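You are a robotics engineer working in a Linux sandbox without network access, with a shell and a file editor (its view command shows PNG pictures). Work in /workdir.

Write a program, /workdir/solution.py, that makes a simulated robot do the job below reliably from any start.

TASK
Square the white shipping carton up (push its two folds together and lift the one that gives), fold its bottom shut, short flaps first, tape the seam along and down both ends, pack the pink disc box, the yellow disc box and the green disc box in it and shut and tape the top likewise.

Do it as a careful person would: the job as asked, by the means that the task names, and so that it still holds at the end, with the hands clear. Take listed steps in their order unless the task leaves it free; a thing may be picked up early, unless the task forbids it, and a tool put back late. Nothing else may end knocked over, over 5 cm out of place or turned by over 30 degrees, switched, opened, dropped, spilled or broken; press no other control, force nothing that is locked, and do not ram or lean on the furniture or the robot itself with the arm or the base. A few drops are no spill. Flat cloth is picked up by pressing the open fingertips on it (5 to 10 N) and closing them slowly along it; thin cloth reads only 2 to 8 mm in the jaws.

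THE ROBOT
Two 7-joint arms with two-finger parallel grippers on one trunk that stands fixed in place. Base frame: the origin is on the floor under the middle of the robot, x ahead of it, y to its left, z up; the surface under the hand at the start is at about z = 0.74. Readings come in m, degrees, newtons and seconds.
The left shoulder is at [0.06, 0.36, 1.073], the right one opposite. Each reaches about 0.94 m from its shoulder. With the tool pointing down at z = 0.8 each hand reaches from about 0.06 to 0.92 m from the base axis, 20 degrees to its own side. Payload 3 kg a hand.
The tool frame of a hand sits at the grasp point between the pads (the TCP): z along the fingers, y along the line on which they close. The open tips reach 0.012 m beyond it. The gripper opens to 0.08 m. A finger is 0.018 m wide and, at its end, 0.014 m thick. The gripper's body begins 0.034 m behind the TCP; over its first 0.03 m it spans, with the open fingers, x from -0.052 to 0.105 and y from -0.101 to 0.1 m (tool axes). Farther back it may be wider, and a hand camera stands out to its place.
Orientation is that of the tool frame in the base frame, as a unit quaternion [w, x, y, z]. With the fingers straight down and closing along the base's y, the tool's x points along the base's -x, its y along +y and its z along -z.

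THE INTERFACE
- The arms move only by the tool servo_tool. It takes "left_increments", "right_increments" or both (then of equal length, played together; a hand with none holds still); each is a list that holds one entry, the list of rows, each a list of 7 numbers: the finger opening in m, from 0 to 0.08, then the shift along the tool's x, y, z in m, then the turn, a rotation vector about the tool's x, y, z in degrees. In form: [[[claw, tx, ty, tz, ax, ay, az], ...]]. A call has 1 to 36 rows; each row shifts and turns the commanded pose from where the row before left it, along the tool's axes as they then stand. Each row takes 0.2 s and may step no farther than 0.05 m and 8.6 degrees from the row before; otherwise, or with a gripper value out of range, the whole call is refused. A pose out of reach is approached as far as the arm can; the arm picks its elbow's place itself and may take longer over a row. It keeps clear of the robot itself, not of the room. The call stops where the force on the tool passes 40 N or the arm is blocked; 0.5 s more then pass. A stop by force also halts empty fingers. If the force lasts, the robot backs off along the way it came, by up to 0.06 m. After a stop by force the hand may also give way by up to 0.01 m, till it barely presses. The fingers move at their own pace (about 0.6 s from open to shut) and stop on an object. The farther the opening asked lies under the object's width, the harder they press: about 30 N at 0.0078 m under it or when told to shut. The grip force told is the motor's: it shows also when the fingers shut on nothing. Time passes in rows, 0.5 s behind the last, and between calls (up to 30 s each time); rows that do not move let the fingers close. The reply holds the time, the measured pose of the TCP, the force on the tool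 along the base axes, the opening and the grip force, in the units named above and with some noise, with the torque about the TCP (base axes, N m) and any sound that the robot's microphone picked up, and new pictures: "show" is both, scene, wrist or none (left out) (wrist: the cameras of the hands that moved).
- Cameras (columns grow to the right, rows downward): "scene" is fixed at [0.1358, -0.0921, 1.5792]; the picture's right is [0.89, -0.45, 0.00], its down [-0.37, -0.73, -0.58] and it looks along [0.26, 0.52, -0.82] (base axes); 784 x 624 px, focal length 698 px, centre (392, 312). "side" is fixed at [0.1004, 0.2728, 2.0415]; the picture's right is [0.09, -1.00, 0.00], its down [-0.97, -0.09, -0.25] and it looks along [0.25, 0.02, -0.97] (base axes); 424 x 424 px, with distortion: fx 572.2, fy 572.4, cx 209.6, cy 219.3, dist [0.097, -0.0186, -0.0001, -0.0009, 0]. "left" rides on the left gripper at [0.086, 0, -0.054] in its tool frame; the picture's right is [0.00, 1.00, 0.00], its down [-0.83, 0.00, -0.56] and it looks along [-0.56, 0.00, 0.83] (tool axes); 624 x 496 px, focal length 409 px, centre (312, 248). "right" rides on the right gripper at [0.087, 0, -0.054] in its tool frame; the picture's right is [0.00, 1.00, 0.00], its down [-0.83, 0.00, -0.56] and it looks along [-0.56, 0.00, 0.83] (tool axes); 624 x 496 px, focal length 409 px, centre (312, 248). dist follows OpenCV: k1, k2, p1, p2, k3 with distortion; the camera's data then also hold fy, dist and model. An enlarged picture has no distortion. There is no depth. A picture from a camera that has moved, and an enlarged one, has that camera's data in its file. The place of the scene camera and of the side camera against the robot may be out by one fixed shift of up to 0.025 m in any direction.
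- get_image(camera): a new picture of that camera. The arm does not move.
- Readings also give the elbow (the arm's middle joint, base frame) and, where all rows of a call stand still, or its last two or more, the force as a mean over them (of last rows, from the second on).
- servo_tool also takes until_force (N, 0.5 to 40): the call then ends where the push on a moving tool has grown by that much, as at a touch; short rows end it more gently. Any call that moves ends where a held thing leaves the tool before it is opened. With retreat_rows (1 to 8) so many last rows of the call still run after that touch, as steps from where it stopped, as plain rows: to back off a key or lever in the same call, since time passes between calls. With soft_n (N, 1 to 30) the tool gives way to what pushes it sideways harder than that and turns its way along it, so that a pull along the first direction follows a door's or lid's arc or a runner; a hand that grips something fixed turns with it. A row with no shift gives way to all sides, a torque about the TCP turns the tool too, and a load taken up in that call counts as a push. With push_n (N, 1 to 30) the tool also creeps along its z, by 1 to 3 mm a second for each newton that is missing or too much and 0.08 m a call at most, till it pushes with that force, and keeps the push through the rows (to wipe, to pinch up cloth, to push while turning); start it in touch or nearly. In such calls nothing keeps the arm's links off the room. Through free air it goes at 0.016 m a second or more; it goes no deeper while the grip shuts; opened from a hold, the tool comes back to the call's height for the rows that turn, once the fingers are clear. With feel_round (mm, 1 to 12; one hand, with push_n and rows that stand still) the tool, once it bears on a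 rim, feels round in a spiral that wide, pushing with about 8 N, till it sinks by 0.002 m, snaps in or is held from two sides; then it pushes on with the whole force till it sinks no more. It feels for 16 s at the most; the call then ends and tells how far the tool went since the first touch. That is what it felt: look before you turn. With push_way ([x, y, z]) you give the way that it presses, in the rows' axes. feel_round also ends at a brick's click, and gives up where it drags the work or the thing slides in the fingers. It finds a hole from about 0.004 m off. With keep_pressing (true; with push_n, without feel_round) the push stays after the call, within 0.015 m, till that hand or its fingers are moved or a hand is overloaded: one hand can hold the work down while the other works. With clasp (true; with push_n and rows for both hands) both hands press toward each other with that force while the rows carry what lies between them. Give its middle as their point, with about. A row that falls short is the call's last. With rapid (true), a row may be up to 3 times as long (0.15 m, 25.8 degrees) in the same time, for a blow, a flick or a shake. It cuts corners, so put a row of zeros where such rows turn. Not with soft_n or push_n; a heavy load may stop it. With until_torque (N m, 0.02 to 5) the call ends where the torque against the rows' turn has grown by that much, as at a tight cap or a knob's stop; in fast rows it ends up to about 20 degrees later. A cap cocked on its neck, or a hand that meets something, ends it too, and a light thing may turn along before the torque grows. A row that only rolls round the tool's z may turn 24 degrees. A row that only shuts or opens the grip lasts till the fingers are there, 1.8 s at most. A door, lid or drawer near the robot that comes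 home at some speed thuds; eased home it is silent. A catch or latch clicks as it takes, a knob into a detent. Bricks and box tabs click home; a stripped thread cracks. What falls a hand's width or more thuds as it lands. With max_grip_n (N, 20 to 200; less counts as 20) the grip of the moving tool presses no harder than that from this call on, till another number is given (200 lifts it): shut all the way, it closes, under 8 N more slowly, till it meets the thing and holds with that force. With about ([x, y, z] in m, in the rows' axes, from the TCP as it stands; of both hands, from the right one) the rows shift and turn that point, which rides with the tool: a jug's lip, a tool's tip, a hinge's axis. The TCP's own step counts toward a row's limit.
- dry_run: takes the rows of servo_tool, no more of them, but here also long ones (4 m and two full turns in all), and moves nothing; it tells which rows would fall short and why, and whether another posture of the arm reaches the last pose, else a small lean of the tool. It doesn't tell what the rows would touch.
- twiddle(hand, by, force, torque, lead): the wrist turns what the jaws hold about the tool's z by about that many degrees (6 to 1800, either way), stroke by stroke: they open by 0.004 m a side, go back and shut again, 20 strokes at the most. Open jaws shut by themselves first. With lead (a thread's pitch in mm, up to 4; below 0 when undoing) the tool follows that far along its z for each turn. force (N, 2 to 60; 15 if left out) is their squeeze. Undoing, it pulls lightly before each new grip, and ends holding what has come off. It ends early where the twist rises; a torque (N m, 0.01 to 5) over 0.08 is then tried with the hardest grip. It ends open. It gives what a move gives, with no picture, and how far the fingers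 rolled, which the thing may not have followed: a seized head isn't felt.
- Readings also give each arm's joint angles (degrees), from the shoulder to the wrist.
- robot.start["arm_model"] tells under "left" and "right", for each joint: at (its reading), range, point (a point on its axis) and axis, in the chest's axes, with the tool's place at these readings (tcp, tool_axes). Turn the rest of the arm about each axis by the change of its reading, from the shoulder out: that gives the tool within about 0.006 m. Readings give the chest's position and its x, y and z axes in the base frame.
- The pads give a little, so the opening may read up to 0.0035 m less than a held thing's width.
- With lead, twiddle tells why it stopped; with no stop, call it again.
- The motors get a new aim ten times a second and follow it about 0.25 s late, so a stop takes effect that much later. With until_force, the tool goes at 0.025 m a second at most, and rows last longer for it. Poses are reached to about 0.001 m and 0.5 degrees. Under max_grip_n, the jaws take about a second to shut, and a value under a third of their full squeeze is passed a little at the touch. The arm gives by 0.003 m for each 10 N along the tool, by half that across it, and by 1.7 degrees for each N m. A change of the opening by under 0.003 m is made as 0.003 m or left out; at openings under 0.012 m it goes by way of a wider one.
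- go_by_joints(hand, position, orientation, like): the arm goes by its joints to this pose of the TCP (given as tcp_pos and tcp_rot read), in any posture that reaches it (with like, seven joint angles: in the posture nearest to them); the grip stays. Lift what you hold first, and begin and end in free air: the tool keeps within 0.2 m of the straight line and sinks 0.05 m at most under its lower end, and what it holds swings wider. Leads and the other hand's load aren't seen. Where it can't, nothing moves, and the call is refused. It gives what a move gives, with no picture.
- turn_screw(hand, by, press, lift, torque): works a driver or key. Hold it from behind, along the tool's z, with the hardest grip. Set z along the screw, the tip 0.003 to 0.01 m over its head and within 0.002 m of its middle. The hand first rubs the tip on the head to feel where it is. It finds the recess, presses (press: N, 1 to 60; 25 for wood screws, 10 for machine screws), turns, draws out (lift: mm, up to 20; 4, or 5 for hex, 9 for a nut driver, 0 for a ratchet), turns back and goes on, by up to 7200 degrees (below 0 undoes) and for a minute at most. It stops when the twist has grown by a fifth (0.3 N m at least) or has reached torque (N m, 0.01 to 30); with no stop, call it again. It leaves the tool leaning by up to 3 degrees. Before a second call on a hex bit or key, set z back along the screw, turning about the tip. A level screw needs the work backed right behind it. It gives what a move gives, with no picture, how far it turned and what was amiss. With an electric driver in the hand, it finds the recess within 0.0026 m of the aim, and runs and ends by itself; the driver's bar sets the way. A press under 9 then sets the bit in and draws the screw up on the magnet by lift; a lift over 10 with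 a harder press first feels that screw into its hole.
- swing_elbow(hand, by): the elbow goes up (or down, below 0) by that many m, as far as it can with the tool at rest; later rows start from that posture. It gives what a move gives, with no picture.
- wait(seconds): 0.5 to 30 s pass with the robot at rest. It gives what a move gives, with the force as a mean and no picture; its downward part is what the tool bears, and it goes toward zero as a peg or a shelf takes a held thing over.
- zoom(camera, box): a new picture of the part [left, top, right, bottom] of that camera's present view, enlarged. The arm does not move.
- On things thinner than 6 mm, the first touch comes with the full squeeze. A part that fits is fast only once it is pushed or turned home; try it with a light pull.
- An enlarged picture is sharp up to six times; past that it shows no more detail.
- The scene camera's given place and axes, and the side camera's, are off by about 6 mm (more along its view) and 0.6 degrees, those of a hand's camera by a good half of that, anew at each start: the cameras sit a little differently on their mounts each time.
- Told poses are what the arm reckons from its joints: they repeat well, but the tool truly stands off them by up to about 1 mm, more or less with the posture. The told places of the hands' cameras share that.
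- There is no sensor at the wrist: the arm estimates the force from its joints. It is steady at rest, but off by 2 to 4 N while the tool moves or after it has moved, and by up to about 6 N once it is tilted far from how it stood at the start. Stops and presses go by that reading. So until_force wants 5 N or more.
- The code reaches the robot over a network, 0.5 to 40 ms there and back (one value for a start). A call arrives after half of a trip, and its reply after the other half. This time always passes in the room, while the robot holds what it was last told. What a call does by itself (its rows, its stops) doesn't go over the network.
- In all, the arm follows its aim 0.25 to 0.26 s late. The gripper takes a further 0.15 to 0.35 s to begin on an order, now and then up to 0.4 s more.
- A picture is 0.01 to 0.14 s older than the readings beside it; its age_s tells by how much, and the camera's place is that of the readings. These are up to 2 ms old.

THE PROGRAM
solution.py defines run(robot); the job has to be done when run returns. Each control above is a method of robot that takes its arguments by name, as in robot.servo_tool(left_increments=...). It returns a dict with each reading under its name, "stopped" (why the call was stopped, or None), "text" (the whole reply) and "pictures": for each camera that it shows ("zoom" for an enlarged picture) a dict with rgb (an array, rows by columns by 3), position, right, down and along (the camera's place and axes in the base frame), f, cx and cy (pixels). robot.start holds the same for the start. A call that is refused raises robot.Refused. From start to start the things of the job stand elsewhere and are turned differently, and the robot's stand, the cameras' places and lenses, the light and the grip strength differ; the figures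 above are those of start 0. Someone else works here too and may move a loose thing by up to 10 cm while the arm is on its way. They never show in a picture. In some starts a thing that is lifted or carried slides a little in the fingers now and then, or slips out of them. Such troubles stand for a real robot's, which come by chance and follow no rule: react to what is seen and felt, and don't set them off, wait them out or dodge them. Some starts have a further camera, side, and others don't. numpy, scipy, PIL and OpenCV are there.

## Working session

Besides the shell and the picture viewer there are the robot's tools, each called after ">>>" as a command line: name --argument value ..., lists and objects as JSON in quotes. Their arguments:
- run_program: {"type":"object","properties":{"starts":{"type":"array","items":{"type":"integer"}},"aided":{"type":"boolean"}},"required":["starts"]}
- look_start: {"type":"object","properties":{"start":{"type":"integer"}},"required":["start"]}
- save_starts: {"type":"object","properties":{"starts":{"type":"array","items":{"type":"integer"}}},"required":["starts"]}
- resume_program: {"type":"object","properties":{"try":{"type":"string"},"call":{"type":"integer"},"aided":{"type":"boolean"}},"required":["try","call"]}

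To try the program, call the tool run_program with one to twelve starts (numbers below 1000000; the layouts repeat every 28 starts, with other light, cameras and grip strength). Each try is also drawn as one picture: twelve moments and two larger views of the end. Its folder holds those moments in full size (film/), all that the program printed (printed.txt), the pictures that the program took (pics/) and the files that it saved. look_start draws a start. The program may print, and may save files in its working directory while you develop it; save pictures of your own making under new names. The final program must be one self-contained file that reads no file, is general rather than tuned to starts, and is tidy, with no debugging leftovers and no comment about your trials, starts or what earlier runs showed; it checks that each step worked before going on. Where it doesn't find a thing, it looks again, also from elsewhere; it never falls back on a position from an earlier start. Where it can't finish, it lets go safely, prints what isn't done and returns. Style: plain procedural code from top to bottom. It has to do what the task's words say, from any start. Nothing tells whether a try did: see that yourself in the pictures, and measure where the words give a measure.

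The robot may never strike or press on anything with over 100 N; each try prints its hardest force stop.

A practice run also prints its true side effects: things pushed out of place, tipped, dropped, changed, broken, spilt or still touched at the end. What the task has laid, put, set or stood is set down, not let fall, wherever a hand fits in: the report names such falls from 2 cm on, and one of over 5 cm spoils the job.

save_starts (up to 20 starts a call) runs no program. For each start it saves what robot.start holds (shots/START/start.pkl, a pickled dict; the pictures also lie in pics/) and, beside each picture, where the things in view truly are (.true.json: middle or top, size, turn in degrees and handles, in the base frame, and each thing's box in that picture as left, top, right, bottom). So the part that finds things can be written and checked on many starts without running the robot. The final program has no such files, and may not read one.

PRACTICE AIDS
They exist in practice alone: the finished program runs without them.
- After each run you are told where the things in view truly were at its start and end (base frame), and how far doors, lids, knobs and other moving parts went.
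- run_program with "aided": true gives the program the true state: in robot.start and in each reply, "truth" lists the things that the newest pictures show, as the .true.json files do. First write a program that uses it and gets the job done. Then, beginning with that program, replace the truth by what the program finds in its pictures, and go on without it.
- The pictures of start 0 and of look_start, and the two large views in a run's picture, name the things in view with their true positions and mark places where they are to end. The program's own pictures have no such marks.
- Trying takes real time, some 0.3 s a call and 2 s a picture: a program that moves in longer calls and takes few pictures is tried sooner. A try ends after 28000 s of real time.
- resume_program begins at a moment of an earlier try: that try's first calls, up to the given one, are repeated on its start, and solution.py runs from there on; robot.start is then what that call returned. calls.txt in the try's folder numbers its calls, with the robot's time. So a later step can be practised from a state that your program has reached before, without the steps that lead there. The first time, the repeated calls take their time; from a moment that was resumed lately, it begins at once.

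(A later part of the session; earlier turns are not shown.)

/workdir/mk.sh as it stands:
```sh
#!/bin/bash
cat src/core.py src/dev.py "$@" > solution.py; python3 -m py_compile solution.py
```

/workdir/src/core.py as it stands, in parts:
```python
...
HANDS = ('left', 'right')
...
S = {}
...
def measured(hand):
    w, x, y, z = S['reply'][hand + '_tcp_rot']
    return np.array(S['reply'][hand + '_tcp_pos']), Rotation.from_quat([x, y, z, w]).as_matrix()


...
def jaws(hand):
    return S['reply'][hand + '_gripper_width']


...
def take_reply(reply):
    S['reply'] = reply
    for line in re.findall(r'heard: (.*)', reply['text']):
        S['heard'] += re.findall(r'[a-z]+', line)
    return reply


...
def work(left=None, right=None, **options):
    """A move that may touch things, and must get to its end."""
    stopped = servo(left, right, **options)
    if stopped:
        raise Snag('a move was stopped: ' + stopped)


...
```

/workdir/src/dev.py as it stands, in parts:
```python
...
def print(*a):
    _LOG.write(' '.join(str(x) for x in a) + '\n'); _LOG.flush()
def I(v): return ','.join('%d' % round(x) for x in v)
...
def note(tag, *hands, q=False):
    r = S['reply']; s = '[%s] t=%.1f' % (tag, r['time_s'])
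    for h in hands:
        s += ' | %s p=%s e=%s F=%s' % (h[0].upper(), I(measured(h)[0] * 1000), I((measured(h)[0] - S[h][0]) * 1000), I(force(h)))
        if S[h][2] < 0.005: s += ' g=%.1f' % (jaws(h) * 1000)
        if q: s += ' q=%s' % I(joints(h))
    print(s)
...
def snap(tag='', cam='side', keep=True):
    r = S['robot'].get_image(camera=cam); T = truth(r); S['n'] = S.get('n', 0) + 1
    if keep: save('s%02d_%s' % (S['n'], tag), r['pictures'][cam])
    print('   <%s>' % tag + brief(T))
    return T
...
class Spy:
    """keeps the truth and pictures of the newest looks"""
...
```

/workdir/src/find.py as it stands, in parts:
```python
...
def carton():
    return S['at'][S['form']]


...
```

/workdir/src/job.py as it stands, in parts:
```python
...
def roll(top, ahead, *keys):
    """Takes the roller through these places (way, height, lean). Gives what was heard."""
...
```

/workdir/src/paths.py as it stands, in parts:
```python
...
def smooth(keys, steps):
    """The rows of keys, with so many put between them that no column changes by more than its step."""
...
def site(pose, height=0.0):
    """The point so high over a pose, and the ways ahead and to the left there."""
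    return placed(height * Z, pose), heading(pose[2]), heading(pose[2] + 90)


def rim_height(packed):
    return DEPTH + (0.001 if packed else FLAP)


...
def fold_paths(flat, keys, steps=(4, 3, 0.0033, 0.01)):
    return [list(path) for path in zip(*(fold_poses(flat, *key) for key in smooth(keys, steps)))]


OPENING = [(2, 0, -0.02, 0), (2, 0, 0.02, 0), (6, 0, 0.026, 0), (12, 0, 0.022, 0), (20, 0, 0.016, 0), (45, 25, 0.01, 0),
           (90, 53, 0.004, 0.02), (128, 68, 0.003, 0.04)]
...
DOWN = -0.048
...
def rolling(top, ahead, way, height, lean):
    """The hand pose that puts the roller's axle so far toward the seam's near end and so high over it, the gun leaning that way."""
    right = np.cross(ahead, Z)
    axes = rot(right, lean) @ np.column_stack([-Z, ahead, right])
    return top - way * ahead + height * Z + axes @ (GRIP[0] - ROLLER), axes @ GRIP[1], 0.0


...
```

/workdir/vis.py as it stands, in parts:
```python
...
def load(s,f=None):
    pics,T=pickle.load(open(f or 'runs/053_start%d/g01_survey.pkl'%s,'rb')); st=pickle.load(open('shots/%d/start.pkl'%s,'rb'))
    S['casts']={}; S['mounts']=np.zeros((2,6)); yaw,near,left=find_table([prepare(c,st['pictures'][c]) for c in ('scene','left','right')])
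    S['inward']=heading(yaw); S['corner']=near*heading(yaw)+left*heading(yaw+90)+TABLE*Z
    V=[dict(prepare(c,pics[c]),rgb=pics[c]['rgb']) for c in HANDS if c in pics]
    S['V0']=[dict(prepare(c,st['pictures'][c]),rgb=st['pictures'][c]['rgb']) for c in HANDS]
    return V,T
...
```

```bash
cd /workdir; sed -n '/^== 6/,$p' runs/066_start9/log.txt | cut -c1-260 | head -30; echo; sed -n '/^== 1/,$p' runs/066_start19/log.txt | cut -c1-220 | head -40; echo; sed -n '/^== 6/,$p' runs/066_start2/log.txt | cut -c1-330 | head -14; grep -h -A0 -E "^    -1[0-9][0-9]," runs/066_start{1,10,17}/log.txt | cut -c1-260
```

```text
== 6 tape the bottom t=328 call=113 g=15 cpu=43
  see tapegun 609,-91,2 q0.63 
  again stanslee 555,83,5,0,86,82,53,51 q0.79 err -1,1,0
  again tapegun 609,-92,2 q0.65 err -2,0,0
SNAG Trouble while trying to tape the bottom: the tape does not stick.
    -121,-48:0,-6 -120,-48:0,-5 -118,-48:-1,-6 -116,-48:0,-6 -115,-48:0,-6 -113,-48:2,-7 -112,-48:3,-7 -110,-48:4,-6 -109,-48:4,-6r -110,7:0,-4
   <snag> rbf=90 rw=90 bbf=90 fbf=90 lbf=90 | C 550,153,860 yaw -175 tilt 90
[snag] t=384.5 | L p=481,75,924 e=1,0,4 F=0,-3,8 q=2,7,32,135,-6,39,44 | R p=722,94,1089 e=1,0,1 F=0,0,-4 g=21.8 q=16,42,9,74,80,67,75
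     !! t=397.9 heard: snap
[down] t=405.1 | R p=573,-110,773 e=0,0,0 F=1,0,-6 g=21.8
  see stanslee 553,82,5,0,87,83,52,52 q0.64 err -2,0,0
     truth  fbf=52 rbf=87 bbf=52 lbf=87 rw=90 | C 549,153,860 yaw -175 tilt 90
     tape [0.0, 0.0]
SNAG not done tape the bottom
  see tapegun 606,-91,0 q0.61 
  again stanslee 554,83,5,0,86,83,53,51 q0.80 err -1,1,0
  again tapegun 607,-92,0 q0.67 err -2,0,-1
SNAG Trouble while trying to tape the bottom: the tape does not stick.
    -121,-48:-1,-6 -120,-48:-1,-5 -118,-48:-2,-6 -116,-48:3,-6 -115,-48:2,-7 -113,-48:3,-7 -112,-48:4,-7 -113,7:1,-5
   <snag> rbf=90 rw=90 bbf=90 fbf=90 lbf=90 | C 549,153,860 yaw -175 tilt 90
[snag] t=474.3 | L p=480,75,924 e=2,0,4 F=-1,-2,8 q=3,7,31,136,-6,38,44 | R p=722,95,1088 e=0,1,0 F=1,0,-5 g=22.2 q=18,42,7,74,82,68,75
[down] t=494.6 | R p=571,-111,780 e=0,0,0 F=-2,1,-5 g=21.8
  see stanslee 550,81,5,0,87,83,51,52 q0.65 err -2,0,0
     truth  fbf=52 rbf=87 bbf=52 lbf=87 rw=90 | C 547,153,860 yaw -175 tilt 90
     tape [0.0, 0.0]
SNAG not done tape the bottom
  see tapegun 606,-98,1 q0.65 
  again stanslee 552,82,5,0,87,83,53,51 q0.79 err -1,1,0
  again tapegun 606,-99,1 q0.65 err -3,0,-1
SNAG Trouble while trying to tape the bottom: the tape does not stick.

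== 1 bring the flat carton within reach t=5 call=5 g=1 cpu=9
   work 519,132,0 0.0+1.5 n=24 gaps 59,74,143,47,111 0.2,1.2,0.0,0.0,0.0,0.0,0.0,0.0
   flat 534,153,-35 1.1+1.8 n=8 gaps 82,98,74,30,104 0.2,0.6,1.0
   route left 669,201,2 601,227,-17 601,227,-35 534,153,-35
  again flatcart 671,201,1 q0.63 
  see flatcart 540,157,331 q0.64 
     truth 
   route left 540,157,331 512,180,328 512,180,325 534,153,325
  again flatcart 541,155,331 q0.63 
  see flatcart 534,154,323 q0.64 
     truth 
== 2 square the carton up t=86 call=34 g=5 cpu=34
  again flatcart 535,153,323 q0.65 err -1,0,0
  see flatcart 635,245,54 q0.24 err 31,4,1
  see flatcart 641,196,53 q0.23 err 37,-45,0
  see flatcart 599,230,234 q0.25 
  see flatcart 503,170,323 q0.27 err -101,-71,0
  see flatcart 665,311,143 q0.64 err 61,70,0
     truth  | C 646,297,741 yaw -127 tilt 0
SNAG not done square the carton up
SNAG Trouble while trying to square the carton up: the arms have no postures for the next move.
   <snag> | C 646,297,741 yaw -127 tilt 0
[snag] t=191.3 | L p=322,413,1280 e=-1,0,-1 F=0,0,0 q=8,-55,-14,132,-3,95,-56 | R p=501,-163,1095 e=0,0,0 F=-2,1,0 q=20,-9,3,124,3,71,22
  see flatcart 636,243,234 q0.26 err 32,2,1
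  see lyinslee 625,200,143,21,0,0,0,0 q0.37 err 13,-51,0
  see lyinslee 605,208,172,12,0,0,0,0 q0.26 
  see lyinslee 594,338,143,16,-1,0,0,1 q0.30 err -17,87,0
  see flatcart 665,311,143 q0.61 err 61,70,0
     truth  | C 646,297,741 yaw -127 tilt 0
SNAG not done square the carton up
SNAG Trouble while trying to square the carton up: the arms have no postures for the next move.
   <snag> | C 646,297,741 yaw -127 tilt 0
[snag] t=218.5 | L p=323,414,1283 e=0,0,1 F=-1,0,0 q=6,-54,-13,132,-2,95,-58 | R p=501,-162,1095 e=0,0,0 F=-1,0,0 q=18,-9,5,124,3,70,22
  see lyinslee 643,292,145,21,0,0,1,-4 q0.24 err 31,41,2
  see lyinslee 625,200,143,21,0,0,0,0 q0.35 err 14,-51,0
  see lyinslee 582,192,143,22,1,0,0,0 q0.35 
  see flatcart 644,218,235 q0.26 err 40,-23,2
  see flatcart 664,311,143 q0.63 err 61,70,0
     truth  | C 646,297,741 yaw -127 tilt 0
SNAG not done square the carton up

== 6 tape the bottom t=322 call=110 g=15 cpu=47
  see tapegun 656,-159,30 q0.87 
  again stanslee 533,135,6,0,86,82,51,53 q0.78 err -1,-2,0
  again tapegun 660,-158,31 q0.81 err 1,1,0
     !! t=445.3 heard: snap
    -121,-48:-3,-2 -120,-48:-3,-3 -118,-48:-3,-3 -116,-48:-2,-1 -115,-48:-1,-2 -113,-48:-1,-3 -112,-48:0,-2 -110,-48:1,-3r -110,7:-3,-2r -93,14:-1,-1 -85,10:-1,2r -60,10:-2,5r -30,9:-2,3r 0,9:-3,3r 30,8:-2,9rr 60,9:-1,8r 96,10:-2,4rr 120,3:-1,-3 120,-8:-2,-3 118,-8:-2,-3 117,-8:-1,-3 115,-8:-1,-3 114,-8:-2,-2 112,-8:-3,-3 111,-8
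     !! t=453.9 right hand out of reach, approached as far as the arm can: row 3 (row 3: joint 5, 6 at its end (1 is at the shoulder); short by 0.
     !! t=454.6 right hand out of reach, approached as far as the arm can: row 1 (row 1: joint 5, 6 at its end (1 is at the shoulder); short by 0.
     !! t=455.3 right hand out of reach, approached as far as the arm can: row 1 (row 1: joint 5, 6 at its end (1 is at the shoulder); short by 0.
SNAG Trouble while trying to tape the bottom: the right hand does not reach its place.
   <snag> fbf=90 lbf=90 bbf=90 rbf=90 rw=90 ftf=2 | C 527,209,860 yaw -174 tilt 90
[snag] t=455.3 | L p=557,193,982 e=0,1,-1 F=0,-2,0 q=31,1,-22,135,58,48,-116 | R p=413,-86,1129 e=0,0,0 F=-2,-4,-4 g=21.8 q=-62,76,106,125,164,-33,-92
     !! t=458.2 right hand out of reach, approached as far as the arm can: row 3 (row 3: joint 5, 6 at its end (1 is at the shoulder); short by 0.
     !! t=461.7 right hand out of reach, approached as far as the arm can: row 1 (row 1: joint 5, 6 at its end (1 is at the shoulder); short by 0.
    -121,-48:1,-6 -120,-48:1,-7 -118,-48:0,-6 -116,-48:0,-6 -115,-48:3,-5 -113,-48:4,-5r -113,7:0,-7rr -93,14:1,-7 -85,10:1,2r -60,11:0,3r -30,11:2,2r 0,11:1,-2r 30,11:1,4rr 60,11:2,2r 96,11:1,2rr 120,3:1,-4 120,-8:0,-4 118,-8:-1,-5 117,-8:-1,-6 115,-8:0,-5 11
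--
    -121,-48:1,-6 -120,-48:1,-6 -118,-48:1,-6 -116,-48:1,-6 -115,-48:1,-7 -113,-48:2,-7 -112,-48:3,-7r -112,7:1,-6srr -93,14:2,-2r -85,10:1,5r -60,11:3,5r -30,11:3,3r 0,11:2,1r 30,10:2,6rr 60,11:2,6r 96,11:1,4rr 120,3:1,-6 120,-8:1,-5 118,-8:0,-4 117,-8:0,-6 1
--
    -121,-48:-2,0 -120,-48:-1,0 -118,-48:-1,1 -116,-48:-1,2 -115,-48:2,3 -113,-48:1,3 -112,-48:1,2 -110,-48:2,1r -110,7:-2,2rr -93,14:-1,4 -85,10:0,8r -60,11:0,6r -30,10:-1,9r 0,11:-1,9r 30,11:-1,10rr 60,11:-1,11r 96,12:0,8rr 120,3:-1,-1 120,-8:-2,2 118,-8:-2,
--
    -121,-48:-1,1 -120,-48:-1,0 -118,-48:-1,1 -116,-48:1,0 -115,-48:2,1 -113,-48:3,2r -113,7:-3,1r -93,14:-1,0 -85,10:-2,0 -60,10:-2,2 -30,8:-2,4 0,8:-1,7sr
--
    -121,-48:-1,1 -120,-48:0,0 -118,-48:-1,1 -116,-48:-2,2 -115,-48:0,2 -113,-48:1,2 -112,-48:4,2 -110,-48:3,2r -110,7:-1,2rr -93,14:-1,0 -85,10:-1,8r -60,10:-1,10r -30,9:-1,10r 0,9:0,8r 30,9:1,12rr 60,9:0,13r 96,9:-2,6rr 120,3:-1,0 120,-8:-1,0 118,-8:-1,0 117
--
    -121,-48:-3,-5 -120,-48:-2,-5 -118,-48:-3,-6 -116,-48:-2,-5 -115,-48:-2,-6 -113,-48:0,-6 -112,-48:1,-6r -112,7:-3,-4r -93,14:-3,-5 -85,10:-4,0r -60,10:-3,2r -30,10:-1,1r 0,9:-1,3r 30,9:-3,4r 60,10:-3,7rr 96,10:-2,2rr 120,3:-4,-5 120,-8:-4,-5 118,-8:-4,-4 1
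--
    -121,-48:-3,-5 -120,-48:-4,-6 -118,-48:-2,-6 -116,-48:0,-5 -115,-48:1,-6r -115,7:-3,-5rr -93,14:-3,-6 -85,10:-4,-5 -60,10:-3,-5r -30,8:-1,-1r 0,8:0,1r 30,8:-2,3rr 60,8:-2,2r 96,7:-2,2rr 120,3:-4,-5 120,-8:-4,-4 118,-8:-4,-5 117,-8:-4,-6 115,-8:-4,-6 114,-8
```

```bash
cd /workdir; ls runs/066_start19 runs/066_start19/film; cat show.sh; cat mont.py; cat runs/066_start19/printed.txt | tail -30 | cut -c1-250; sed -n 30,50p runs/066_start19/calls.txt | cut -c1-200
```

```text
runs/066_start19:
calls.txt
film
film.png
g01.pkl
g02.pkl
g03.pkl
g04.pkl
g05.pkl
g06.pkl
g07.pkl
g08.pkl
g09.pkl
g10.pkl
g11.pkl
g12.pkl
g13.pkl
g14.pkl
g15.pkl
g16.pkl
g17.pkl
g18.pkl
g19.pkl
g20.pkl
g21.pkl
log.txt
pics
printed.txt
s01_snag.pkl
s01_snag.png
s02_snag.pkl
s02_snag.png
solution.py
state00.pkl
state01.pkl
state02.pkl

runs/066_start19/film:
00_0s.png
01_35s.png
02_51s.png
03_73s.png
04_83s.png
05_96s.png
06_110s.png
07_161s.png
08_179s.png
09_204s.png
10_220s.png
11_245s.png
#!/bin/bash
# show.sh [cols] [w] [maxchars]: montage of the s*.png of the newest run
R=$(ls -d runs/* | tail -1); rm -f v/a.png; ls $R/s[0-9]*.png >/dev/null 2>&1 && python3 mont.py v/a.png ${1:-4} ${2:-400} $R/s[0-9]*.png; echo $R; cut -c1-${3:-250} $R/log.txt; date
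import sys, cv2, numpy as np
def mont(paths, out, cols=4, w=480, labels=None):
    ims=[]
    for i,p in enumerate(paths):
        im=cv2.imread(p) if isinstance(p,str) else p
        if im is None: im=np.zeros((100,100,3),np.uint8)
        h=int(im.shape[0]*w/im.shape[1])
        im=cv2.resize(im,(w,h),interpolation=cv2.INTER_AREA)
        lab=labels[i] if labels else (p.split('/')[-1] if isinstance(p,str) else str(i))
        cv2.putText(im,lab,(4,16),cv2.FONT_HERSHEY_SIMPLEX,0.5,(0,255,255),1,cv2.LINE_AA)
        ims.append(im)
    H=max(i.shape[0] for i in ims)
    ims=[np.pad(i,((0,H-i.shape[0]),(0,0),(0,0))) for i in ims]
    while len(ims)%cols: ims.append(np.zeros_like(ims[0]))
    cv2.imwrite(out,np.vstack([np.hstack(ims[r:r+cols]) for r in range(0,len(ims),cols)]))
if __name__=='__main__':
    mont(sys.argv[4:],sys.argv[1],int(sys.argv[2]),int(sys.argv[3]))
30 80.8 s servo_tool
31 83.0 s servo_tool
32 86.3 s servo_tool
33 86.3 s get_image
34 86.3 s get_image
35 90.9 s servo_tool
36 94.3 s servo_tool
37 95.2 s servo_tool
38 95.9 s servo_tool
39 95.9 s get_image
40 96.0 s get_image
41 100.0 s servo_tool
42 101.1 s servo_tool
43 102.4 s servo_tool
44 110.1 s servo_tool
45 114.8 s servo_tool
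46 145.3 s wait
47 160.8 s wait
48 164.3 s servo_tool
49 166.4 s servo_tool
50 168.5 s servo_tool
```

```bash
cd /workdir; R=runs/066_start19; python3 mont.py v/a.png 2 700 $R/film/05_96s.png $R/film/06_110s.png $R/film/07_161s.png $R/film/08_179s.png
```

```text
(no output)
```

View /workdir/v/a.png

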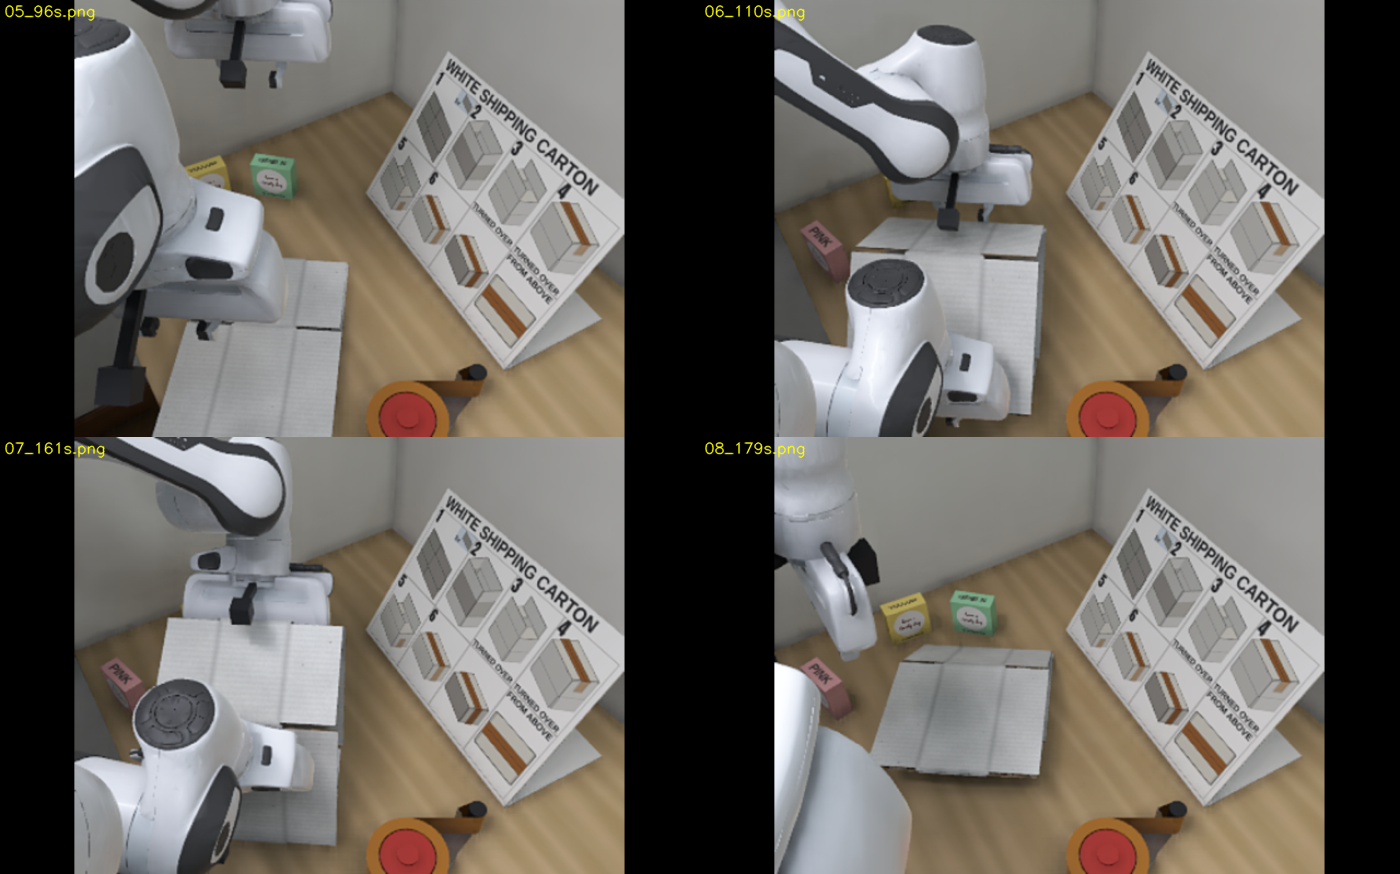

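```bash
cd /workdir; cat > src/x2.py <<'EOF'
def restore(robot, folder, k):
    S.update(pickle.load(open('/workdir/runs/%s/state%02d.pkl' % (folder, k), 'rb'))); S['robot'] = Spy(robot); take_reply(robot.start)
    for h in HANDS: S[h] = measured(h) + (0.0 if robot.start[h + '_finger_force'] > 10 else round(min(jaws(h), 0.08), 3),)
def run(robot):
    restore(robot,'066_start19',2)
    flat=carton()
    note('at','left','right',q=True)
    for a,b in zip(OPENING,OPENING[1:]):
        o=fold_paths(flat,[a,b]) 
        if b[0]>45:
            n=len(o[0])//2
            work(o[0][:n],o[1][:n],hold=1); note('half','left','right',q=True); snap('h%d'%b[0],'scene')
            o=[o[0][n:],o[1][n:]]
        work(*o,hold=1); note(str(b),'left','right',q=b[0]>40); snap('k%d'%b[0],'scene',b[0]>10)
EOF
./mk.sh src/see.py src/paths.py src/room.py src/find.py src/job.py src/x2.py
```

```text
(no output)
```

>>> resume_program --try "066_start19" --call 43 --aided true

```text
start 19: the program ran to its end; ended at 120 s after 18 calls; force stops 0; side effects: order is still touched; order right is still touched; order left is still touched; picture: runs/067_start19/film.png
truly, at the start (base frame, m): white shipping carton middle [0.67, 0.271, 0.741], turned -88.0 degrees; disc box middle [0.423, 0.41, 0.778], turned -77.0 degrees; white shipping carton inside top [0.625, 0.27, 0.813], turned -88.0 degrees; disc box middle [0.602, 0.495, 0.778], turned -4.0 degrees; disc box middle [0.714, 0.44, 0.778], turned -45.0 degrees; white shipping carton back bottom flap middle [0.588, 0.129, 0.75], turned to 0.0 degrees (shut 90.0, open 0.0); white shipping carton right bottom flap middle [0.593, 0.099, 0.744], turned to -0.0 degrees (shut 90.0, open 0.0); red tape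 gun middle [0.611, -0.105, 0.769], turned 31.0 degrees; white shipping carton left bottom flap middle [0.587, 0.299, 0.747], turned to 0.0 degrees (shut 90.0, open 0.0); white shipping carton back wall middle [0.674, 0.131, 0.75], turned to 178.0 degrees (shut 90.0, open 0.0); white shipping carton right wall middle [0.675, 0.101, 0.744], turned to 2.0 degrees (shut 90.0, open 0.0); white shipping carton front bottom flap middle [0.585, 0.269, 0.741], turned to 0.0 degrees (shut 90.0, open 0.0)
truly, at the end (base frame, m): white shipping carton middle [0.564, 0.189, 0.833], turned -127.0 degrees; disc box middle [0.423, 0.41, 0.778], turned -77.0 degrees; white shipping carton inside top [0.488, 0.163, 0.86], turned -127.0 degrees; disc box middle [0.602, 0.495, 0.778], turned -4.0 degrees; disc box middle [0.714, 0.44, 0.778], turned -45.0 degrees; white shipping carton left wall middle [0.567, 0.193, 0.99], turned to 131.1 degrees (shut 90.0, open 0.0); white shipping carton right wall middle [0.521, 0.132, 0.803], turned to 131.1 degrees (shut 90.0, open 0.0); white shipping carton back wall middle [0.524, 0.136, 0.959], turned to 48.9 degrees (shut 90.0, open 0.0); white shipping carton left bottom flap middle [0.501, 0.243, 0.99], turned to 0.0 degrees (shut 90.0, open 0.0); white shipping carton right bottom flap middle [0.455, 0.181, 0.803], turned to 0.1 degrees (shut 90.0, open 0.0); white shipping carton left top flap middle [0.633, 0.144, 0.99], turned to 0.0 degrees (shut 90.0, open 0.0); white shipping carton right top flap middle [0.586, 0.083, 0.803], turned to -0.0 degrees (shut 90.0, open 0.0); white shipping carton back bottom flap middle [0.456, 0.187, 0.959], turned to 0.1 degrees (shut 90.0, open 0.0); white shipping carton back top flap middle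 [0.592, 0.085, 0.959], turned to 0.0 degrees (shut 90.0, open 0.0); white shipping carton front bottom flap middle [0.495, 0.241, 0.833], turned to 0.1 degrees (shut 90.0, open 0.0); white shipping carton front top flap middle [0.632, 0.138, 0.833], turned to 0.1 degrees (shut 90.0, open 0.0)
truly, parts that move: white shipping carton back bottom flap turns from 90 (shut) to 0 (open) degrees: 0 at the start, 0 to 0.1 on the way, 0.1 at the end; white shipping carton right bottom flap turns from 90 (shut) to 0 (open) degrees: -0 at the start, -0 to 0.1 on the way, 0.1 at the end; white shipping carton left bottom flap turns from 90 (shut) to 0 (open) degrees: 0 at the start, 0 to 0 on the way, 0 at the end; white shipping carton back wall turns from 90 (shut) to 0 (open) degrees: 178 at the start, 48.9 to 178 on the way, 48.9 at the end; white shipping carton right wall turns from 90 (shut) to 0 (open) degrees: 2 at the start, 2 to 131.1 on the way, 131.1 at the end; white shipping carton front bottom flap turns from 90 (shut) to 0 (open) degrees: 0 at the start, 0 to 0.1 on the way, 0.1 at the end; white shipping carton left wall turns from 90 (shut) to 0 (open) degrees: 2 at the start, 2 to 131.1 on the way, 131.1 at the end; white shipping carton back top flap turns from 90 (shut) to 0 (open) degrees: 0 at the start, 0 to 0 on the way, 0 at the end
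```

```bash
cd /workdir; ./show.sh 3 500 250
```

```text
runs/067_start19
[at] t=102.4 | L p=648,306,753 e=0,0,0 F=0,1,1 q=7,38,-2,116,2,26,57 | R p=420,3,754 e=0,0,0 F=-1,0,0 q=44,30,1,132,-2,17,-6
[(2, 0, 0.02, 0)] t=105.9 | L p=640,298,755 e=5,8,2 F=13,17,0 | R p=428,12,752 e=-5,-7,-1 F=-18,-19,8
   <k2> rw=2 | C 578,209,743 yaw -127 tilt 1
[(6, 0, 0.026, 0)] t=107.2 | L p=640,300,755 e=6,12,2 F=16,22,-1 | R p=429,13,758 e=-6,-9,-4 F=-18,-20,1
   <k6> rw=5 | C 578,210,743 yaw -126 tilt 1
[(12, 0, 0.022, 0)] t=108.6 | L p=640,299,755 e=5,10,2 F=15,20,-1 | R p=429,14,774 e=-6,-8,-3 F=-16,-19,1
   <k12> rw=11 | C 578,210,743 yaw -126 tilt 1
[(20, 0, 0.016, 0)] t=109.9 | L p=640,298,754 e=4,7,1 F=10,14,-1 | R p=434,19,796 e=-3,-5,0 F=-11,-11,3
   <k20> rw=23 | C 578,209,742 yaw -126 tilt 1
[(45, 25, 0.01, 0)] t=112.7 | L p=629,282,839 e=2,4,2 F=5,8,2 q=10,25,-2,122,2,33,60 | R p=433,18,796 e=-1,-3,0 F=-7,-6,2 q=43,26,2,130,-2,24,-7
   <k45> rw=48 | C 573,201,784 yaw -127 tilt 25
[half] t=114.6 | L p=622,272,873 e=2,2,2 F=2,5,2 q=8,21,0,121,7,40,56 | R p=443,31,812 e=0,-2,0 F=-4,-7,2 q=43,25,2,127,-2,27,-6
   <h90> rw=68 | C 571,198,801 yaw -127 tilt 37
[(90, 53, 0.004, 0.02)] t=116.8 | L p=606,251,912 e=1,1,1 F=2,4,0 q=5,18,4,120,16,51,50 | R p=456,49,833 e=0,-2,1 F=-5,-5,1 q=42,24,3,127,-1,24,-7
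   <k90> rw=92 | C 566,193,821 yaw -127 tilt 53
[half] t=118.5 | L p=601,244,921 e=1,1,1 F=-1,2,0 q=2,19,5,116,22,60,46 | R p=470,68,848 e=0,0,1 F=-3,-2,0 q=42,24,4,126,0,19,-8
   <h128> rw=108 | C 566,192,827 yaw -127 tilt 60
[(128, 68, 0.003, 0.04)] t=120.5 | L p=592,232,932 e=1,1,0 F=-2,1,0 q=-2,22,7,111,30,72,41 | R p=493,98,866 e=1,-1,0 F=-3,0,-2 q=41,26,6,124,1,11,-8
   <k128> rw=131 | C 564,189,833 yaw -127 tilt 68
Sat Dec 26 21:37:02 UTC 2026
```

View /workdir/v/a.png

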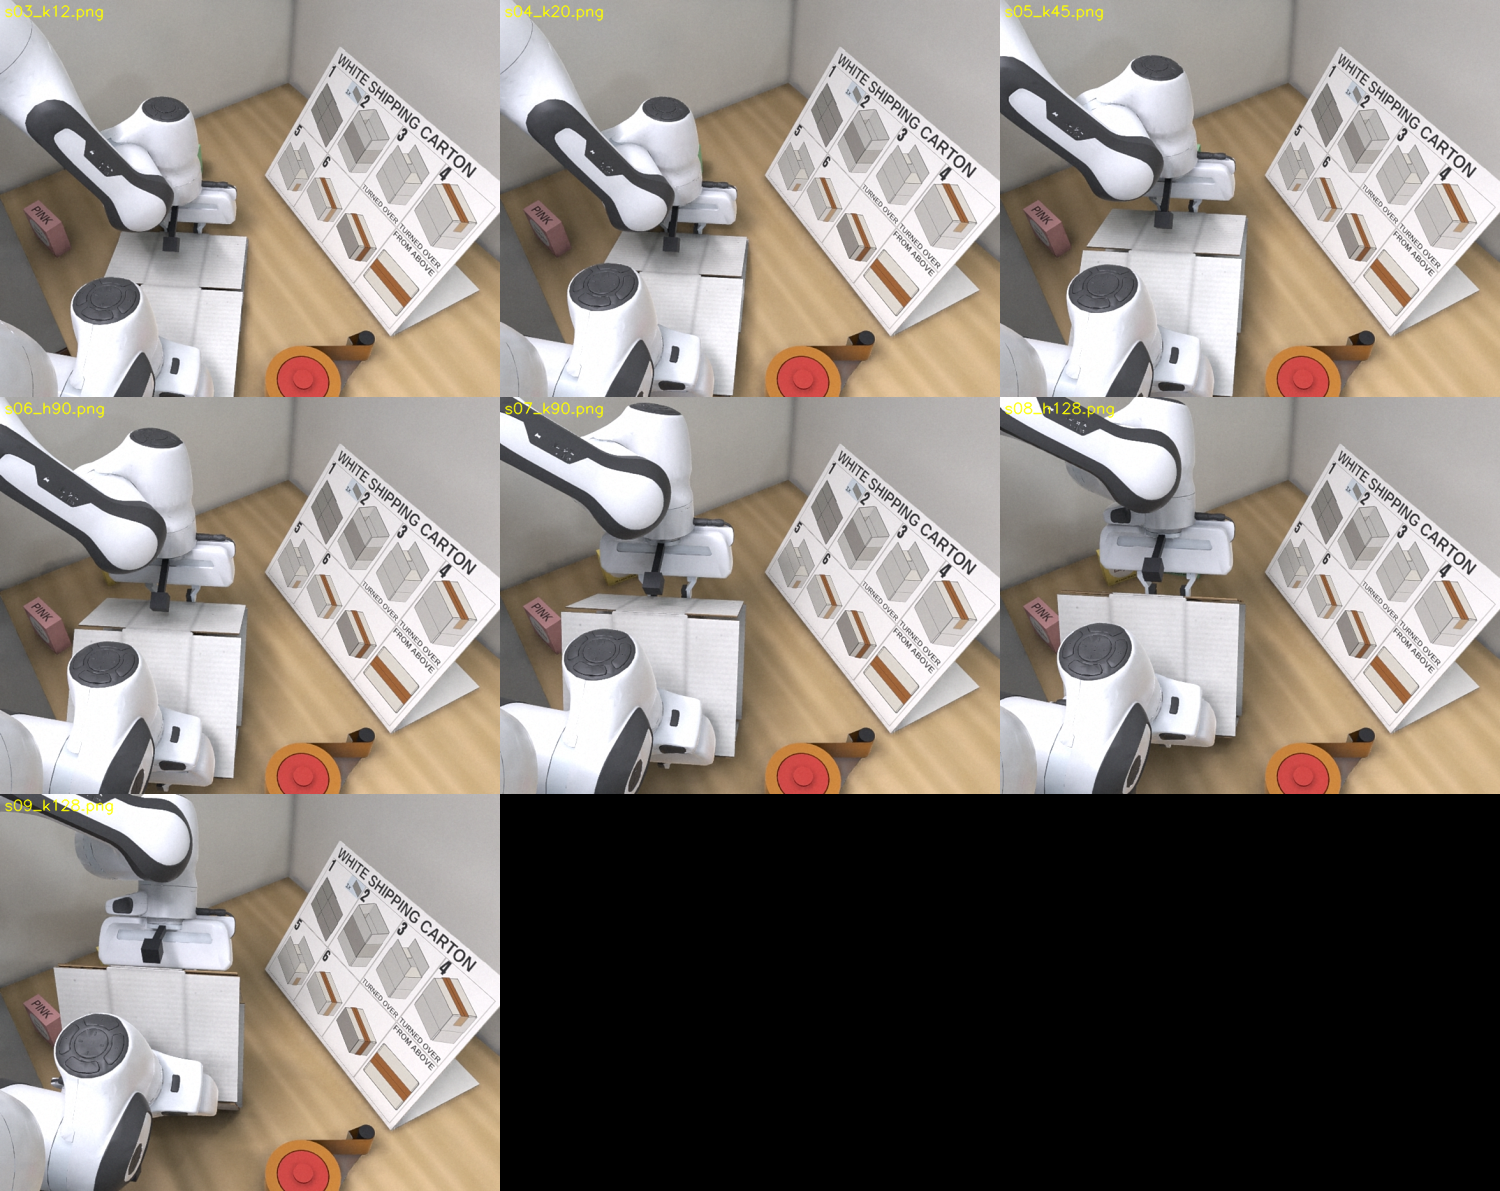

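```bash
cd /workdir; cat > src/x2.py <<'EOF'
def restore(robot, folder, k):
    S.update(pickle.load(open('/workdir/runs/%s/state%02d.pkl' % (folder, k), 'rb'))); S['robot'] = Spy(robot); take_reply(robot.start)
    for h in HANDS: S[h] = measured(h) + (0.0 if robot.start[h + '_finger_force'] > 10 else round(min(jaws(h), 0.08), 3),)
def run(robot):
    restore(robot,'066_start19',2)
    flat=carton()
    note('at','left','right',q=True); snap('k','scene')
    keys=smooth(OPENING,(4, 3, 0.0033, 0.01)); o=fold_paths(flat,OPENING)
    print(len(keys), keys[35])
    S['left'],S['right']=o[0][35],o[1][35]
    for k in range(36,len(keys),4):
        work(o[0][k:k+4],o[1][k:k+4]); note(I(keys[min(k+3,len(keys)-1)][:2]),'left','right'); snap('k%d'%k,'scene')
EOF
./mk.sh src/see.py src/paths.py src/room.py src/find.py src/job.py src/x2.py
```

```text
(no output)
```

>>> resume_program --try "066_start19" --call 44 --aided true

```text
start 19: the program ran to its end; ended at 116 s after 9 calls; force stops 0; side effects: order is still touched; order back is still touched; picture: runs/068_start19/film.png
truly, at the start (base frame, m): white shipping carton middle [0.67, 0.271, 0.741], turned -88.0 degrees; disc box middle [0.423, 0.41, 0.778], turned -77.0 degrees; white shipping carton inside top [0.625, 0.27, 0.813], turned -88.0 degrees; disc box middle [0.602, 0.495, 0.778], turned -4.0 degrees; disc box middle [0.714, 0.44, 0.778], turned -45.0 degrees; white shipping carton back bottom flap middle [0.588, 0.129, 0.75], turned to 0.0 degrees (shut 90.0, open 0.0); white shipping carton right bottom flap middle [0.593, 0.099, 0.744], turned to -0.0 degrees (shut 90.0, open 0.0); red tape gun middle [0.611, -0.105, 0.769], turned 31.0 degrees; white shipping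 carton left bottom flap middle [0.587, 0.299, 0.747], turned to 0.0 degrees (shut 90.0, open 0.0); white shipping carton back wall middle [0.674, 0.131, 0.75], turned to 178.0 degrees (shut 90.0, open 0.0); white shipping carton right wall middle [0.675, 0.101, 0.744], turned to 2.0 degrees (shut 90.0, open 0.0); white shipping carton front bottom flap middle [0.585, 0.269, 0.741], turned to 0.0 degrees (shut 90.0, open 0.0)
truly, at the end (base frame, m): white shipping carton middle [0.577, 0.206, 0.893], turned -127.0 degrees; disc box middle [0.423, 0.41, 0.778], turned -77.0 degrees; white shipping carton inside top [0.501, 0.18, 0.919], turned -127.0 degrees; disc box middle [0.714, 0.44, 0.778], turned -45.0 degrees; white shipping carton back wall middle [0.499, 0.102, 0.837], turned to 135.6 degrees (shut 90.0, open 0.0); white shipping carton left wall middle [0.559, 0.182, 0.959], turned to 44.4 degrees (shut 90.0, open 0.0); white shipping carton back bottom flap middle [0.43, 0.153, 0.837], turned to 0.1 degrees (shut 90.0, open 0.0); white shipping carton front bottom flap middle [0.509, 0.257, 0.893], turned to 0.1 degrees (shut 90.0, open 0.0); white shipping carton back top flap middle [0.567, 0.05, 0.837], turned to 0.0 degrees (shut 90.0, open 0.0); white shipping carton front top flap middle [0.645, 0.155, 0.893], turned to 0.1 degrees (shut 90.0, open 0.0); white shipping carton left bottom flap middle [0.494, 0.232, 0.959], turned to 0.1 degrees (shut 90.0, open 0.0); white shipping carton left top flap middle [0.625, 0.133, 0.959], turned to 0.0 degrees (shut 90.0, open 0.0); white shipping carton right top flap middle [0.582, 0.076, 0.77], turned to -0.0 degrees (shut 90.0, open 0.0); red tape gun middle [0.611, -0.105, 0.769], turned 31.0 degrees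; leaflet middle [0.931, 0.123, 0.873], turned -95.0 degrees
truly, parts that move: white shipping carton back bottom flap turns from 90 (shut) to 0 (open) degrees: 0 at the start, 0 to 0.1 on the way, 0.1 at the end; white shipping carton right bottom flap turns from 90 (shut) to 0 (open) degrees: -0 at the start, -0 to 0.7 on the way, 0.7 at the end; white shipping carton left bottom flap turns from 90 (shut) to 0 (open) degrees: 0 at the start, 0 to 0.1 on the way, 0.1 at the end; white shipping carton back wall turns from 90 (shut) to 0 (open) degrees: 178 at the start, 77.4 to 178 on the way, 135.6 at the end; white shipping carton right wall turns from 90 (shut) to 0 (open) degrees: 2 at the start, 2 to 102.6 on the way, 44.4 at the end; white shipping carton front bottom flap turns from 90 (shut) to 0 (open) degrees: 0 at the start, 0 to 0.1 on the way, 0.1 at the end; white shipping carton left wall turns from 90 (shut) to 0 (open) degrees: 2 at the start, 2 to 102.6 on the way, 44.4 at the end; white shipping carton left top flap turns from 90 (shut) to 0 (open) degrees: 0 at the start, 0 to 0 on the way, 0 at the end
```

```bash
cd /workdir; ./show.sh 3 500 250
```

```text
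runs/068_start19
[at] t=110.1 | L p=618,267,885 e=0,0,0 F=2,5,1 q=7,20,1,121,9,43,54 | R p=445,36,818 e=0,0,0 F=-4,-4,0 q=44,25,2,126,-2,29,-6
   <k> rw=74 | C 571,199,810 yaw -127 tilt 43
51 [7.12500000e+01 4.13333333e+01 6.50000000e-03 1.16666667e-02]
[86,51] t=111.5 | L p=608,254,905 e=0,1,-1 F=1,1,0 | R p=454,47,830 e=0,-1,1 F=-3,-2,0
   <k36> rw=88 | C 568,195,821 yaw -127 tilt 53
[101,58] t=112.8 | L p=603,245,917 e=1,1,-1 F=-1,1,1 | R p=466,63,844 e=0,-1,0 F=-2,0,-1
   <k40> rw=103 | C 568,195,828 yaw -127 tilt 61
[117,64] t=114.2 | L p=597,238,926 e=1,1,-1 F=-3,0,-1 | R p=481,83,859 e=0,-1,1 F=-1,-1,-1
   <k44> rw=62 | C 573,202,850 yaw -127 tilt 68
[128,68] t=116.1 | L p=592,231,931 e=0,1,-1 F=-3,-1,0 | R p=493,99,866 e=0,0,0 F=-1,0,0
   <k48> rw=44 | C 577,206,893 yaw -127 tilt 69
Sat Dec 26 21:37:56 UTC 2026
```

```bash
cd /workdir; R=runs/066_start9; ls $R $R/film | tr '\n' ' '; awk '$2>355 && $2<410' $R/calls.txt | tr '\n' ';'; python3 mont.py v/a.png 2 780 $R/s01_snag.png $R/s02_snag.png; grep -i -E "tape|side eff" $R/printed.txt | cut -c1-300 | head
```

```text
runs/066_start9: calls.txt film film.png g01.pkl g02.pkl g03.pkl g04.pkl g05.pkl g06.pkl g07.pkl g08.pkl g09.pkl g10.pkl g11.pkl g12.pkl g13.pkl g14.pkl g15.pkl g16.pkl g17.pkl g18.pkl g19.pkl g20.pkl g21.pkl g22.pkl g23.pkl g24.pkl g25.pkl g26.pkl g27.pkl log.txt pics printed.txt s01_snag.pkl s01_snag.png s02_snag.pkl s02_snag.png s03_snag.pkl s03_snag.png solution.py state00.pkl state01.pkl state02.pkl state03.pkl state04.pkl state05.pkl state06.pkl  runs/066_start9/film: 00_0s.png 01_44s.png 02_71s.png 03_93s.png 04_150s.png 05_186s.png 06_250s.png 07_317s.png 08_385s.png 09_455s.png 10_556s.png 11_598s.png 128 356.3 s servo_tool;129 363.0 s servo_tool;130 368.1 s servo_tool;131 369.7 s servo_tool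;132 371.0 s servo_tool;133 372.4 s servo_tool;134 373.7 s servo_tool;135 375.1 s servo_tool;136 376.4 s servo_tool;137 377.7 s servo_tool;138 379.1 s servo_tool;139 380.4 s servo_tool;140 384.5 s servo_tool;141 384.6 s get_image;142 386.3 s servo_tool;143 387.9 s servo_tool;144 390.4 s servo_tool;145 391.2 s servo_tool;146 397.9 s servo_tool;147 402.2 s servo_tool;148 405.1 s servo_tool;149 407.1 s servo_tool;150 408.6 s servo_tool;
```

View /workdir/v/a.png

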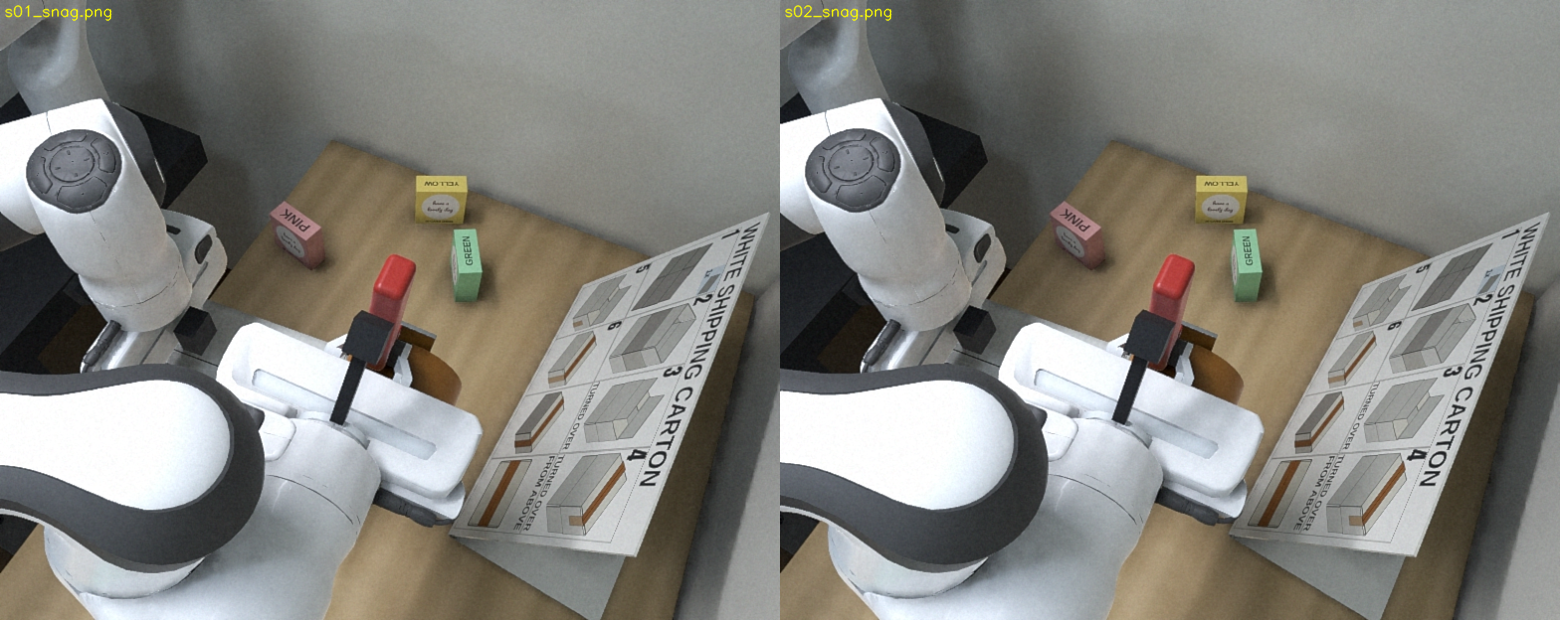

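```bash
cd /workdir; cat > src/x2.py <<'EOF'
def restore(robot, folder, k):
    S.update(pickle.load(open('/workdir/runs/%s/state%02d.pkl' % (folder, k), 'rb'))); S['robot'] = Spy(robot); take_reply(robot.start)
    for h in HANDS: S[h] = measured(h) + (0.0 if robot.start[h + '_finger_force'] > 10 else round(min(jaws(h), 0.08), 3),)
def run(robot):
    restore(robot,'066_start9',6)
    top, ahead, left = site(carton(), rim_height(False) + 0.0015)
    print(robot.start['text'][-300:])
    S['log']=''
    way=-0.108
    S['right']=rolling(top,ahead,way,DOWN,-8)
    snap('a','right'); 
    try: snap('a','side')
    except Exception as e: print('no side')
    for h in (-0.04,-0.03,-0.02,-0.01,-0.003): roll(top,ahead,(way,h,-8))
    roll(top,ahead,(way-0.001,0.007,-8)); snap('b','right')
    for w,h in ((way+.003,.014),(-.093,.014),(-.085,.0105),(-.07,.0105),(-.06,.0105),(-.045,.0105),(-.03,.0105),(-.015,.0105),(0,.0105)): roll(top,ahead,(w,h,np.interp(w, (-0.1, 0, 0.096), (-8, -18, 36))))
    print(S['log']); snap('c','right'); snap('c','scene')
EOF
./mk.sh src/see.py src/paths.py src/room.py src/find.py src/job.py src/x2.py
```

```text
(no output)
```

>>> resume_program --try "066_start9" --call 139 --aided true

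```text
start 9: the program ran to its end; ended at 406 s after 20 calls; force stops 0; side effects: order back bottom is still touched; order front bottom is still touched; tape gun is still touched; picture: runs/069_start9/film.png
truly, at the start (base frame, m): disc box middle [0.486, 0.357, 0.778], turned 166.0 degrees; white shipping carton inside top [0.646, 0.228, 0.813], turned -149.0 degrees; disc box middle [0.608, 0.516, 0.778], turned -154.0 degrees; disc box middle [0.692, 0.419, 0.778], turned 119.0 degrees; white shipping carton right wall middle [0.524, 0.101, 0.744], turned to 2.0 degrees (shut 90.0, open 0.0); white shipping carton right bottom flap middle [0.481, 0.171, 0.744], turned to -0.0 degrees (shut 90.0, open 0.0); white shipping carton back wall middle [0.549, 0.117, 0.75], turned to 178.0 degrees (shut 90.0, open 0.0); white shipping carton right top flap middle [0.566, 0.031, 0.744], turned to -0.0 degrees (shut 90.0, open 0.0); white shipping carton back bottom flap middle [0.505, 0.19, 0.75], turned to 0.0 degrees (shut 90.0, open 0.0); white shipping carton back top flap middle [0.594, 0.044, 0.75], turned to 0.0 degrees (shut 90.0, open 0.0); white shipping carton front bottom flap middle [0.624, 0.263, 0.741], turned to 0.0 degrees (shut 90.0, open 0.0); red tape gun middle [0.611, -0.092, 0.769], turned 2.0 degrees; white shipping carton left bottom flap middle [0.652, 0.275, 0.747], turned to 0.0 degrees (shut 90.0, open 0.0); white shipping carton front top flap middle [0.713, 0.117, 0.741], turned to 0.0 degrees (shut 90.0, open 0.0); white shipping carton left wall middle [0.694, 0.205, 0.747], turned to 2.0 degrees (shut 90.0, open 0.0)
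truly, at the end (base frame, m): disc box middle [0.447, 0.357, 0.778], turned 166.0 degrees; white shipping carton inside top [0.556, 0.082, 0.905], turned -175.0 degrees; disc box middle [0.608, 0.516, 0.778], turned -154.0 degrees; disc box middle [0.692, 0.419, 0.778], turned 119.0 degrees; white shipping carton right bottom flap middle [0.49, 0.076, 0.907], turned to 90.0 degrees (shut 90.0, open 0.0); red tape gun middle [0.645, 0.091, 1.041], turned -178.0 degrees; white shipping carton right wall middle [0.455, 0.073, 0.86], turned to 89.9 degrees (shut 90.0, open 0.0); white shipping carton back bottom flap middle [0.559, 0.046, 0.91], turned to 90.3 degrees (shut 90.0, open 0.0); white shipping carton front bottom flap middle [0.553, 0.118, 0.91], turned to 90.3 degrees (shut 90.0, open 0.0); white shipping carton back wall middle [0.562, 0.01, 0.86], turned to 90.1 degrees (shut 90.0, open 0.0); white shipping carton left bottom flap middle [0.622, 0.087, 0.907], turned to 90.0 degrees (shut 90.0, open 0.0); white shipping carton right top flap middle [0.455, 0.073, 0.778], turned to 1.1 degrees (shut 90.0, open 0.0); white shipping carton back top flap middle [0.562, 0.011, 0.775], turned to 1.1 degrees (shut 90.0, open 0.0); white shipping carton front top flap middle [0.55, 0.152, 0.775], turned to 1.1 degrees (shut 90.0, open 0.0); white shipping carton left wall middle [0.657, 0.09, 0.86], turned to 89.9 degrees (shut 90.0, open 0.0); white shipping carton left top flap middle [0.657, 0.09, 0.778], turned to 0.0 degrees (shut 90.0, open 0.0)
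truly, parts that move: white shipping carton right wall turns from 90 (shut) to 0 (open) degrees: 2 at the start, 2 to 131.2 on the way, 89.9 at the end; white shipping carton right bottom flap turns from 90 (shut) to 0 (open) degrees: -0 at the start, -0 to 106.6 on the way, 90 at the end; white shipping carton back wall turns from 90 (shut) to 0 (open) degrees: 178 at the start, 48.8 to 178 on the way, 90.1 at the end; white shipping carton right top flap turns from 90 (shut) to 0 (open) degrees: -0 at the start, -0 to 1.2 on the way, 1.1 at the end; white shipping carton back bottom flap turns from 90 (shut) to 0 (open) degrees: 0 at the start, -1.5 to 90.3 on the way, 90.3 at the end; white shipping carton back top flap turns from 90 (shut) to 0 (open) degrees: 0 at the start, 0 to 2 on the way, 1.1 at the end; white shipping carton front bottom flap turns from 90 (shut) to 0 (open) degrees: 0 at the start, -1.5 to 90.3 on the way, 90.3 at the end; white shipping carton left bottom flap turns from 90 (shut) to 0 (open) degrees: 0 at the start, 0 to 107 on the way, 90 at the end
```

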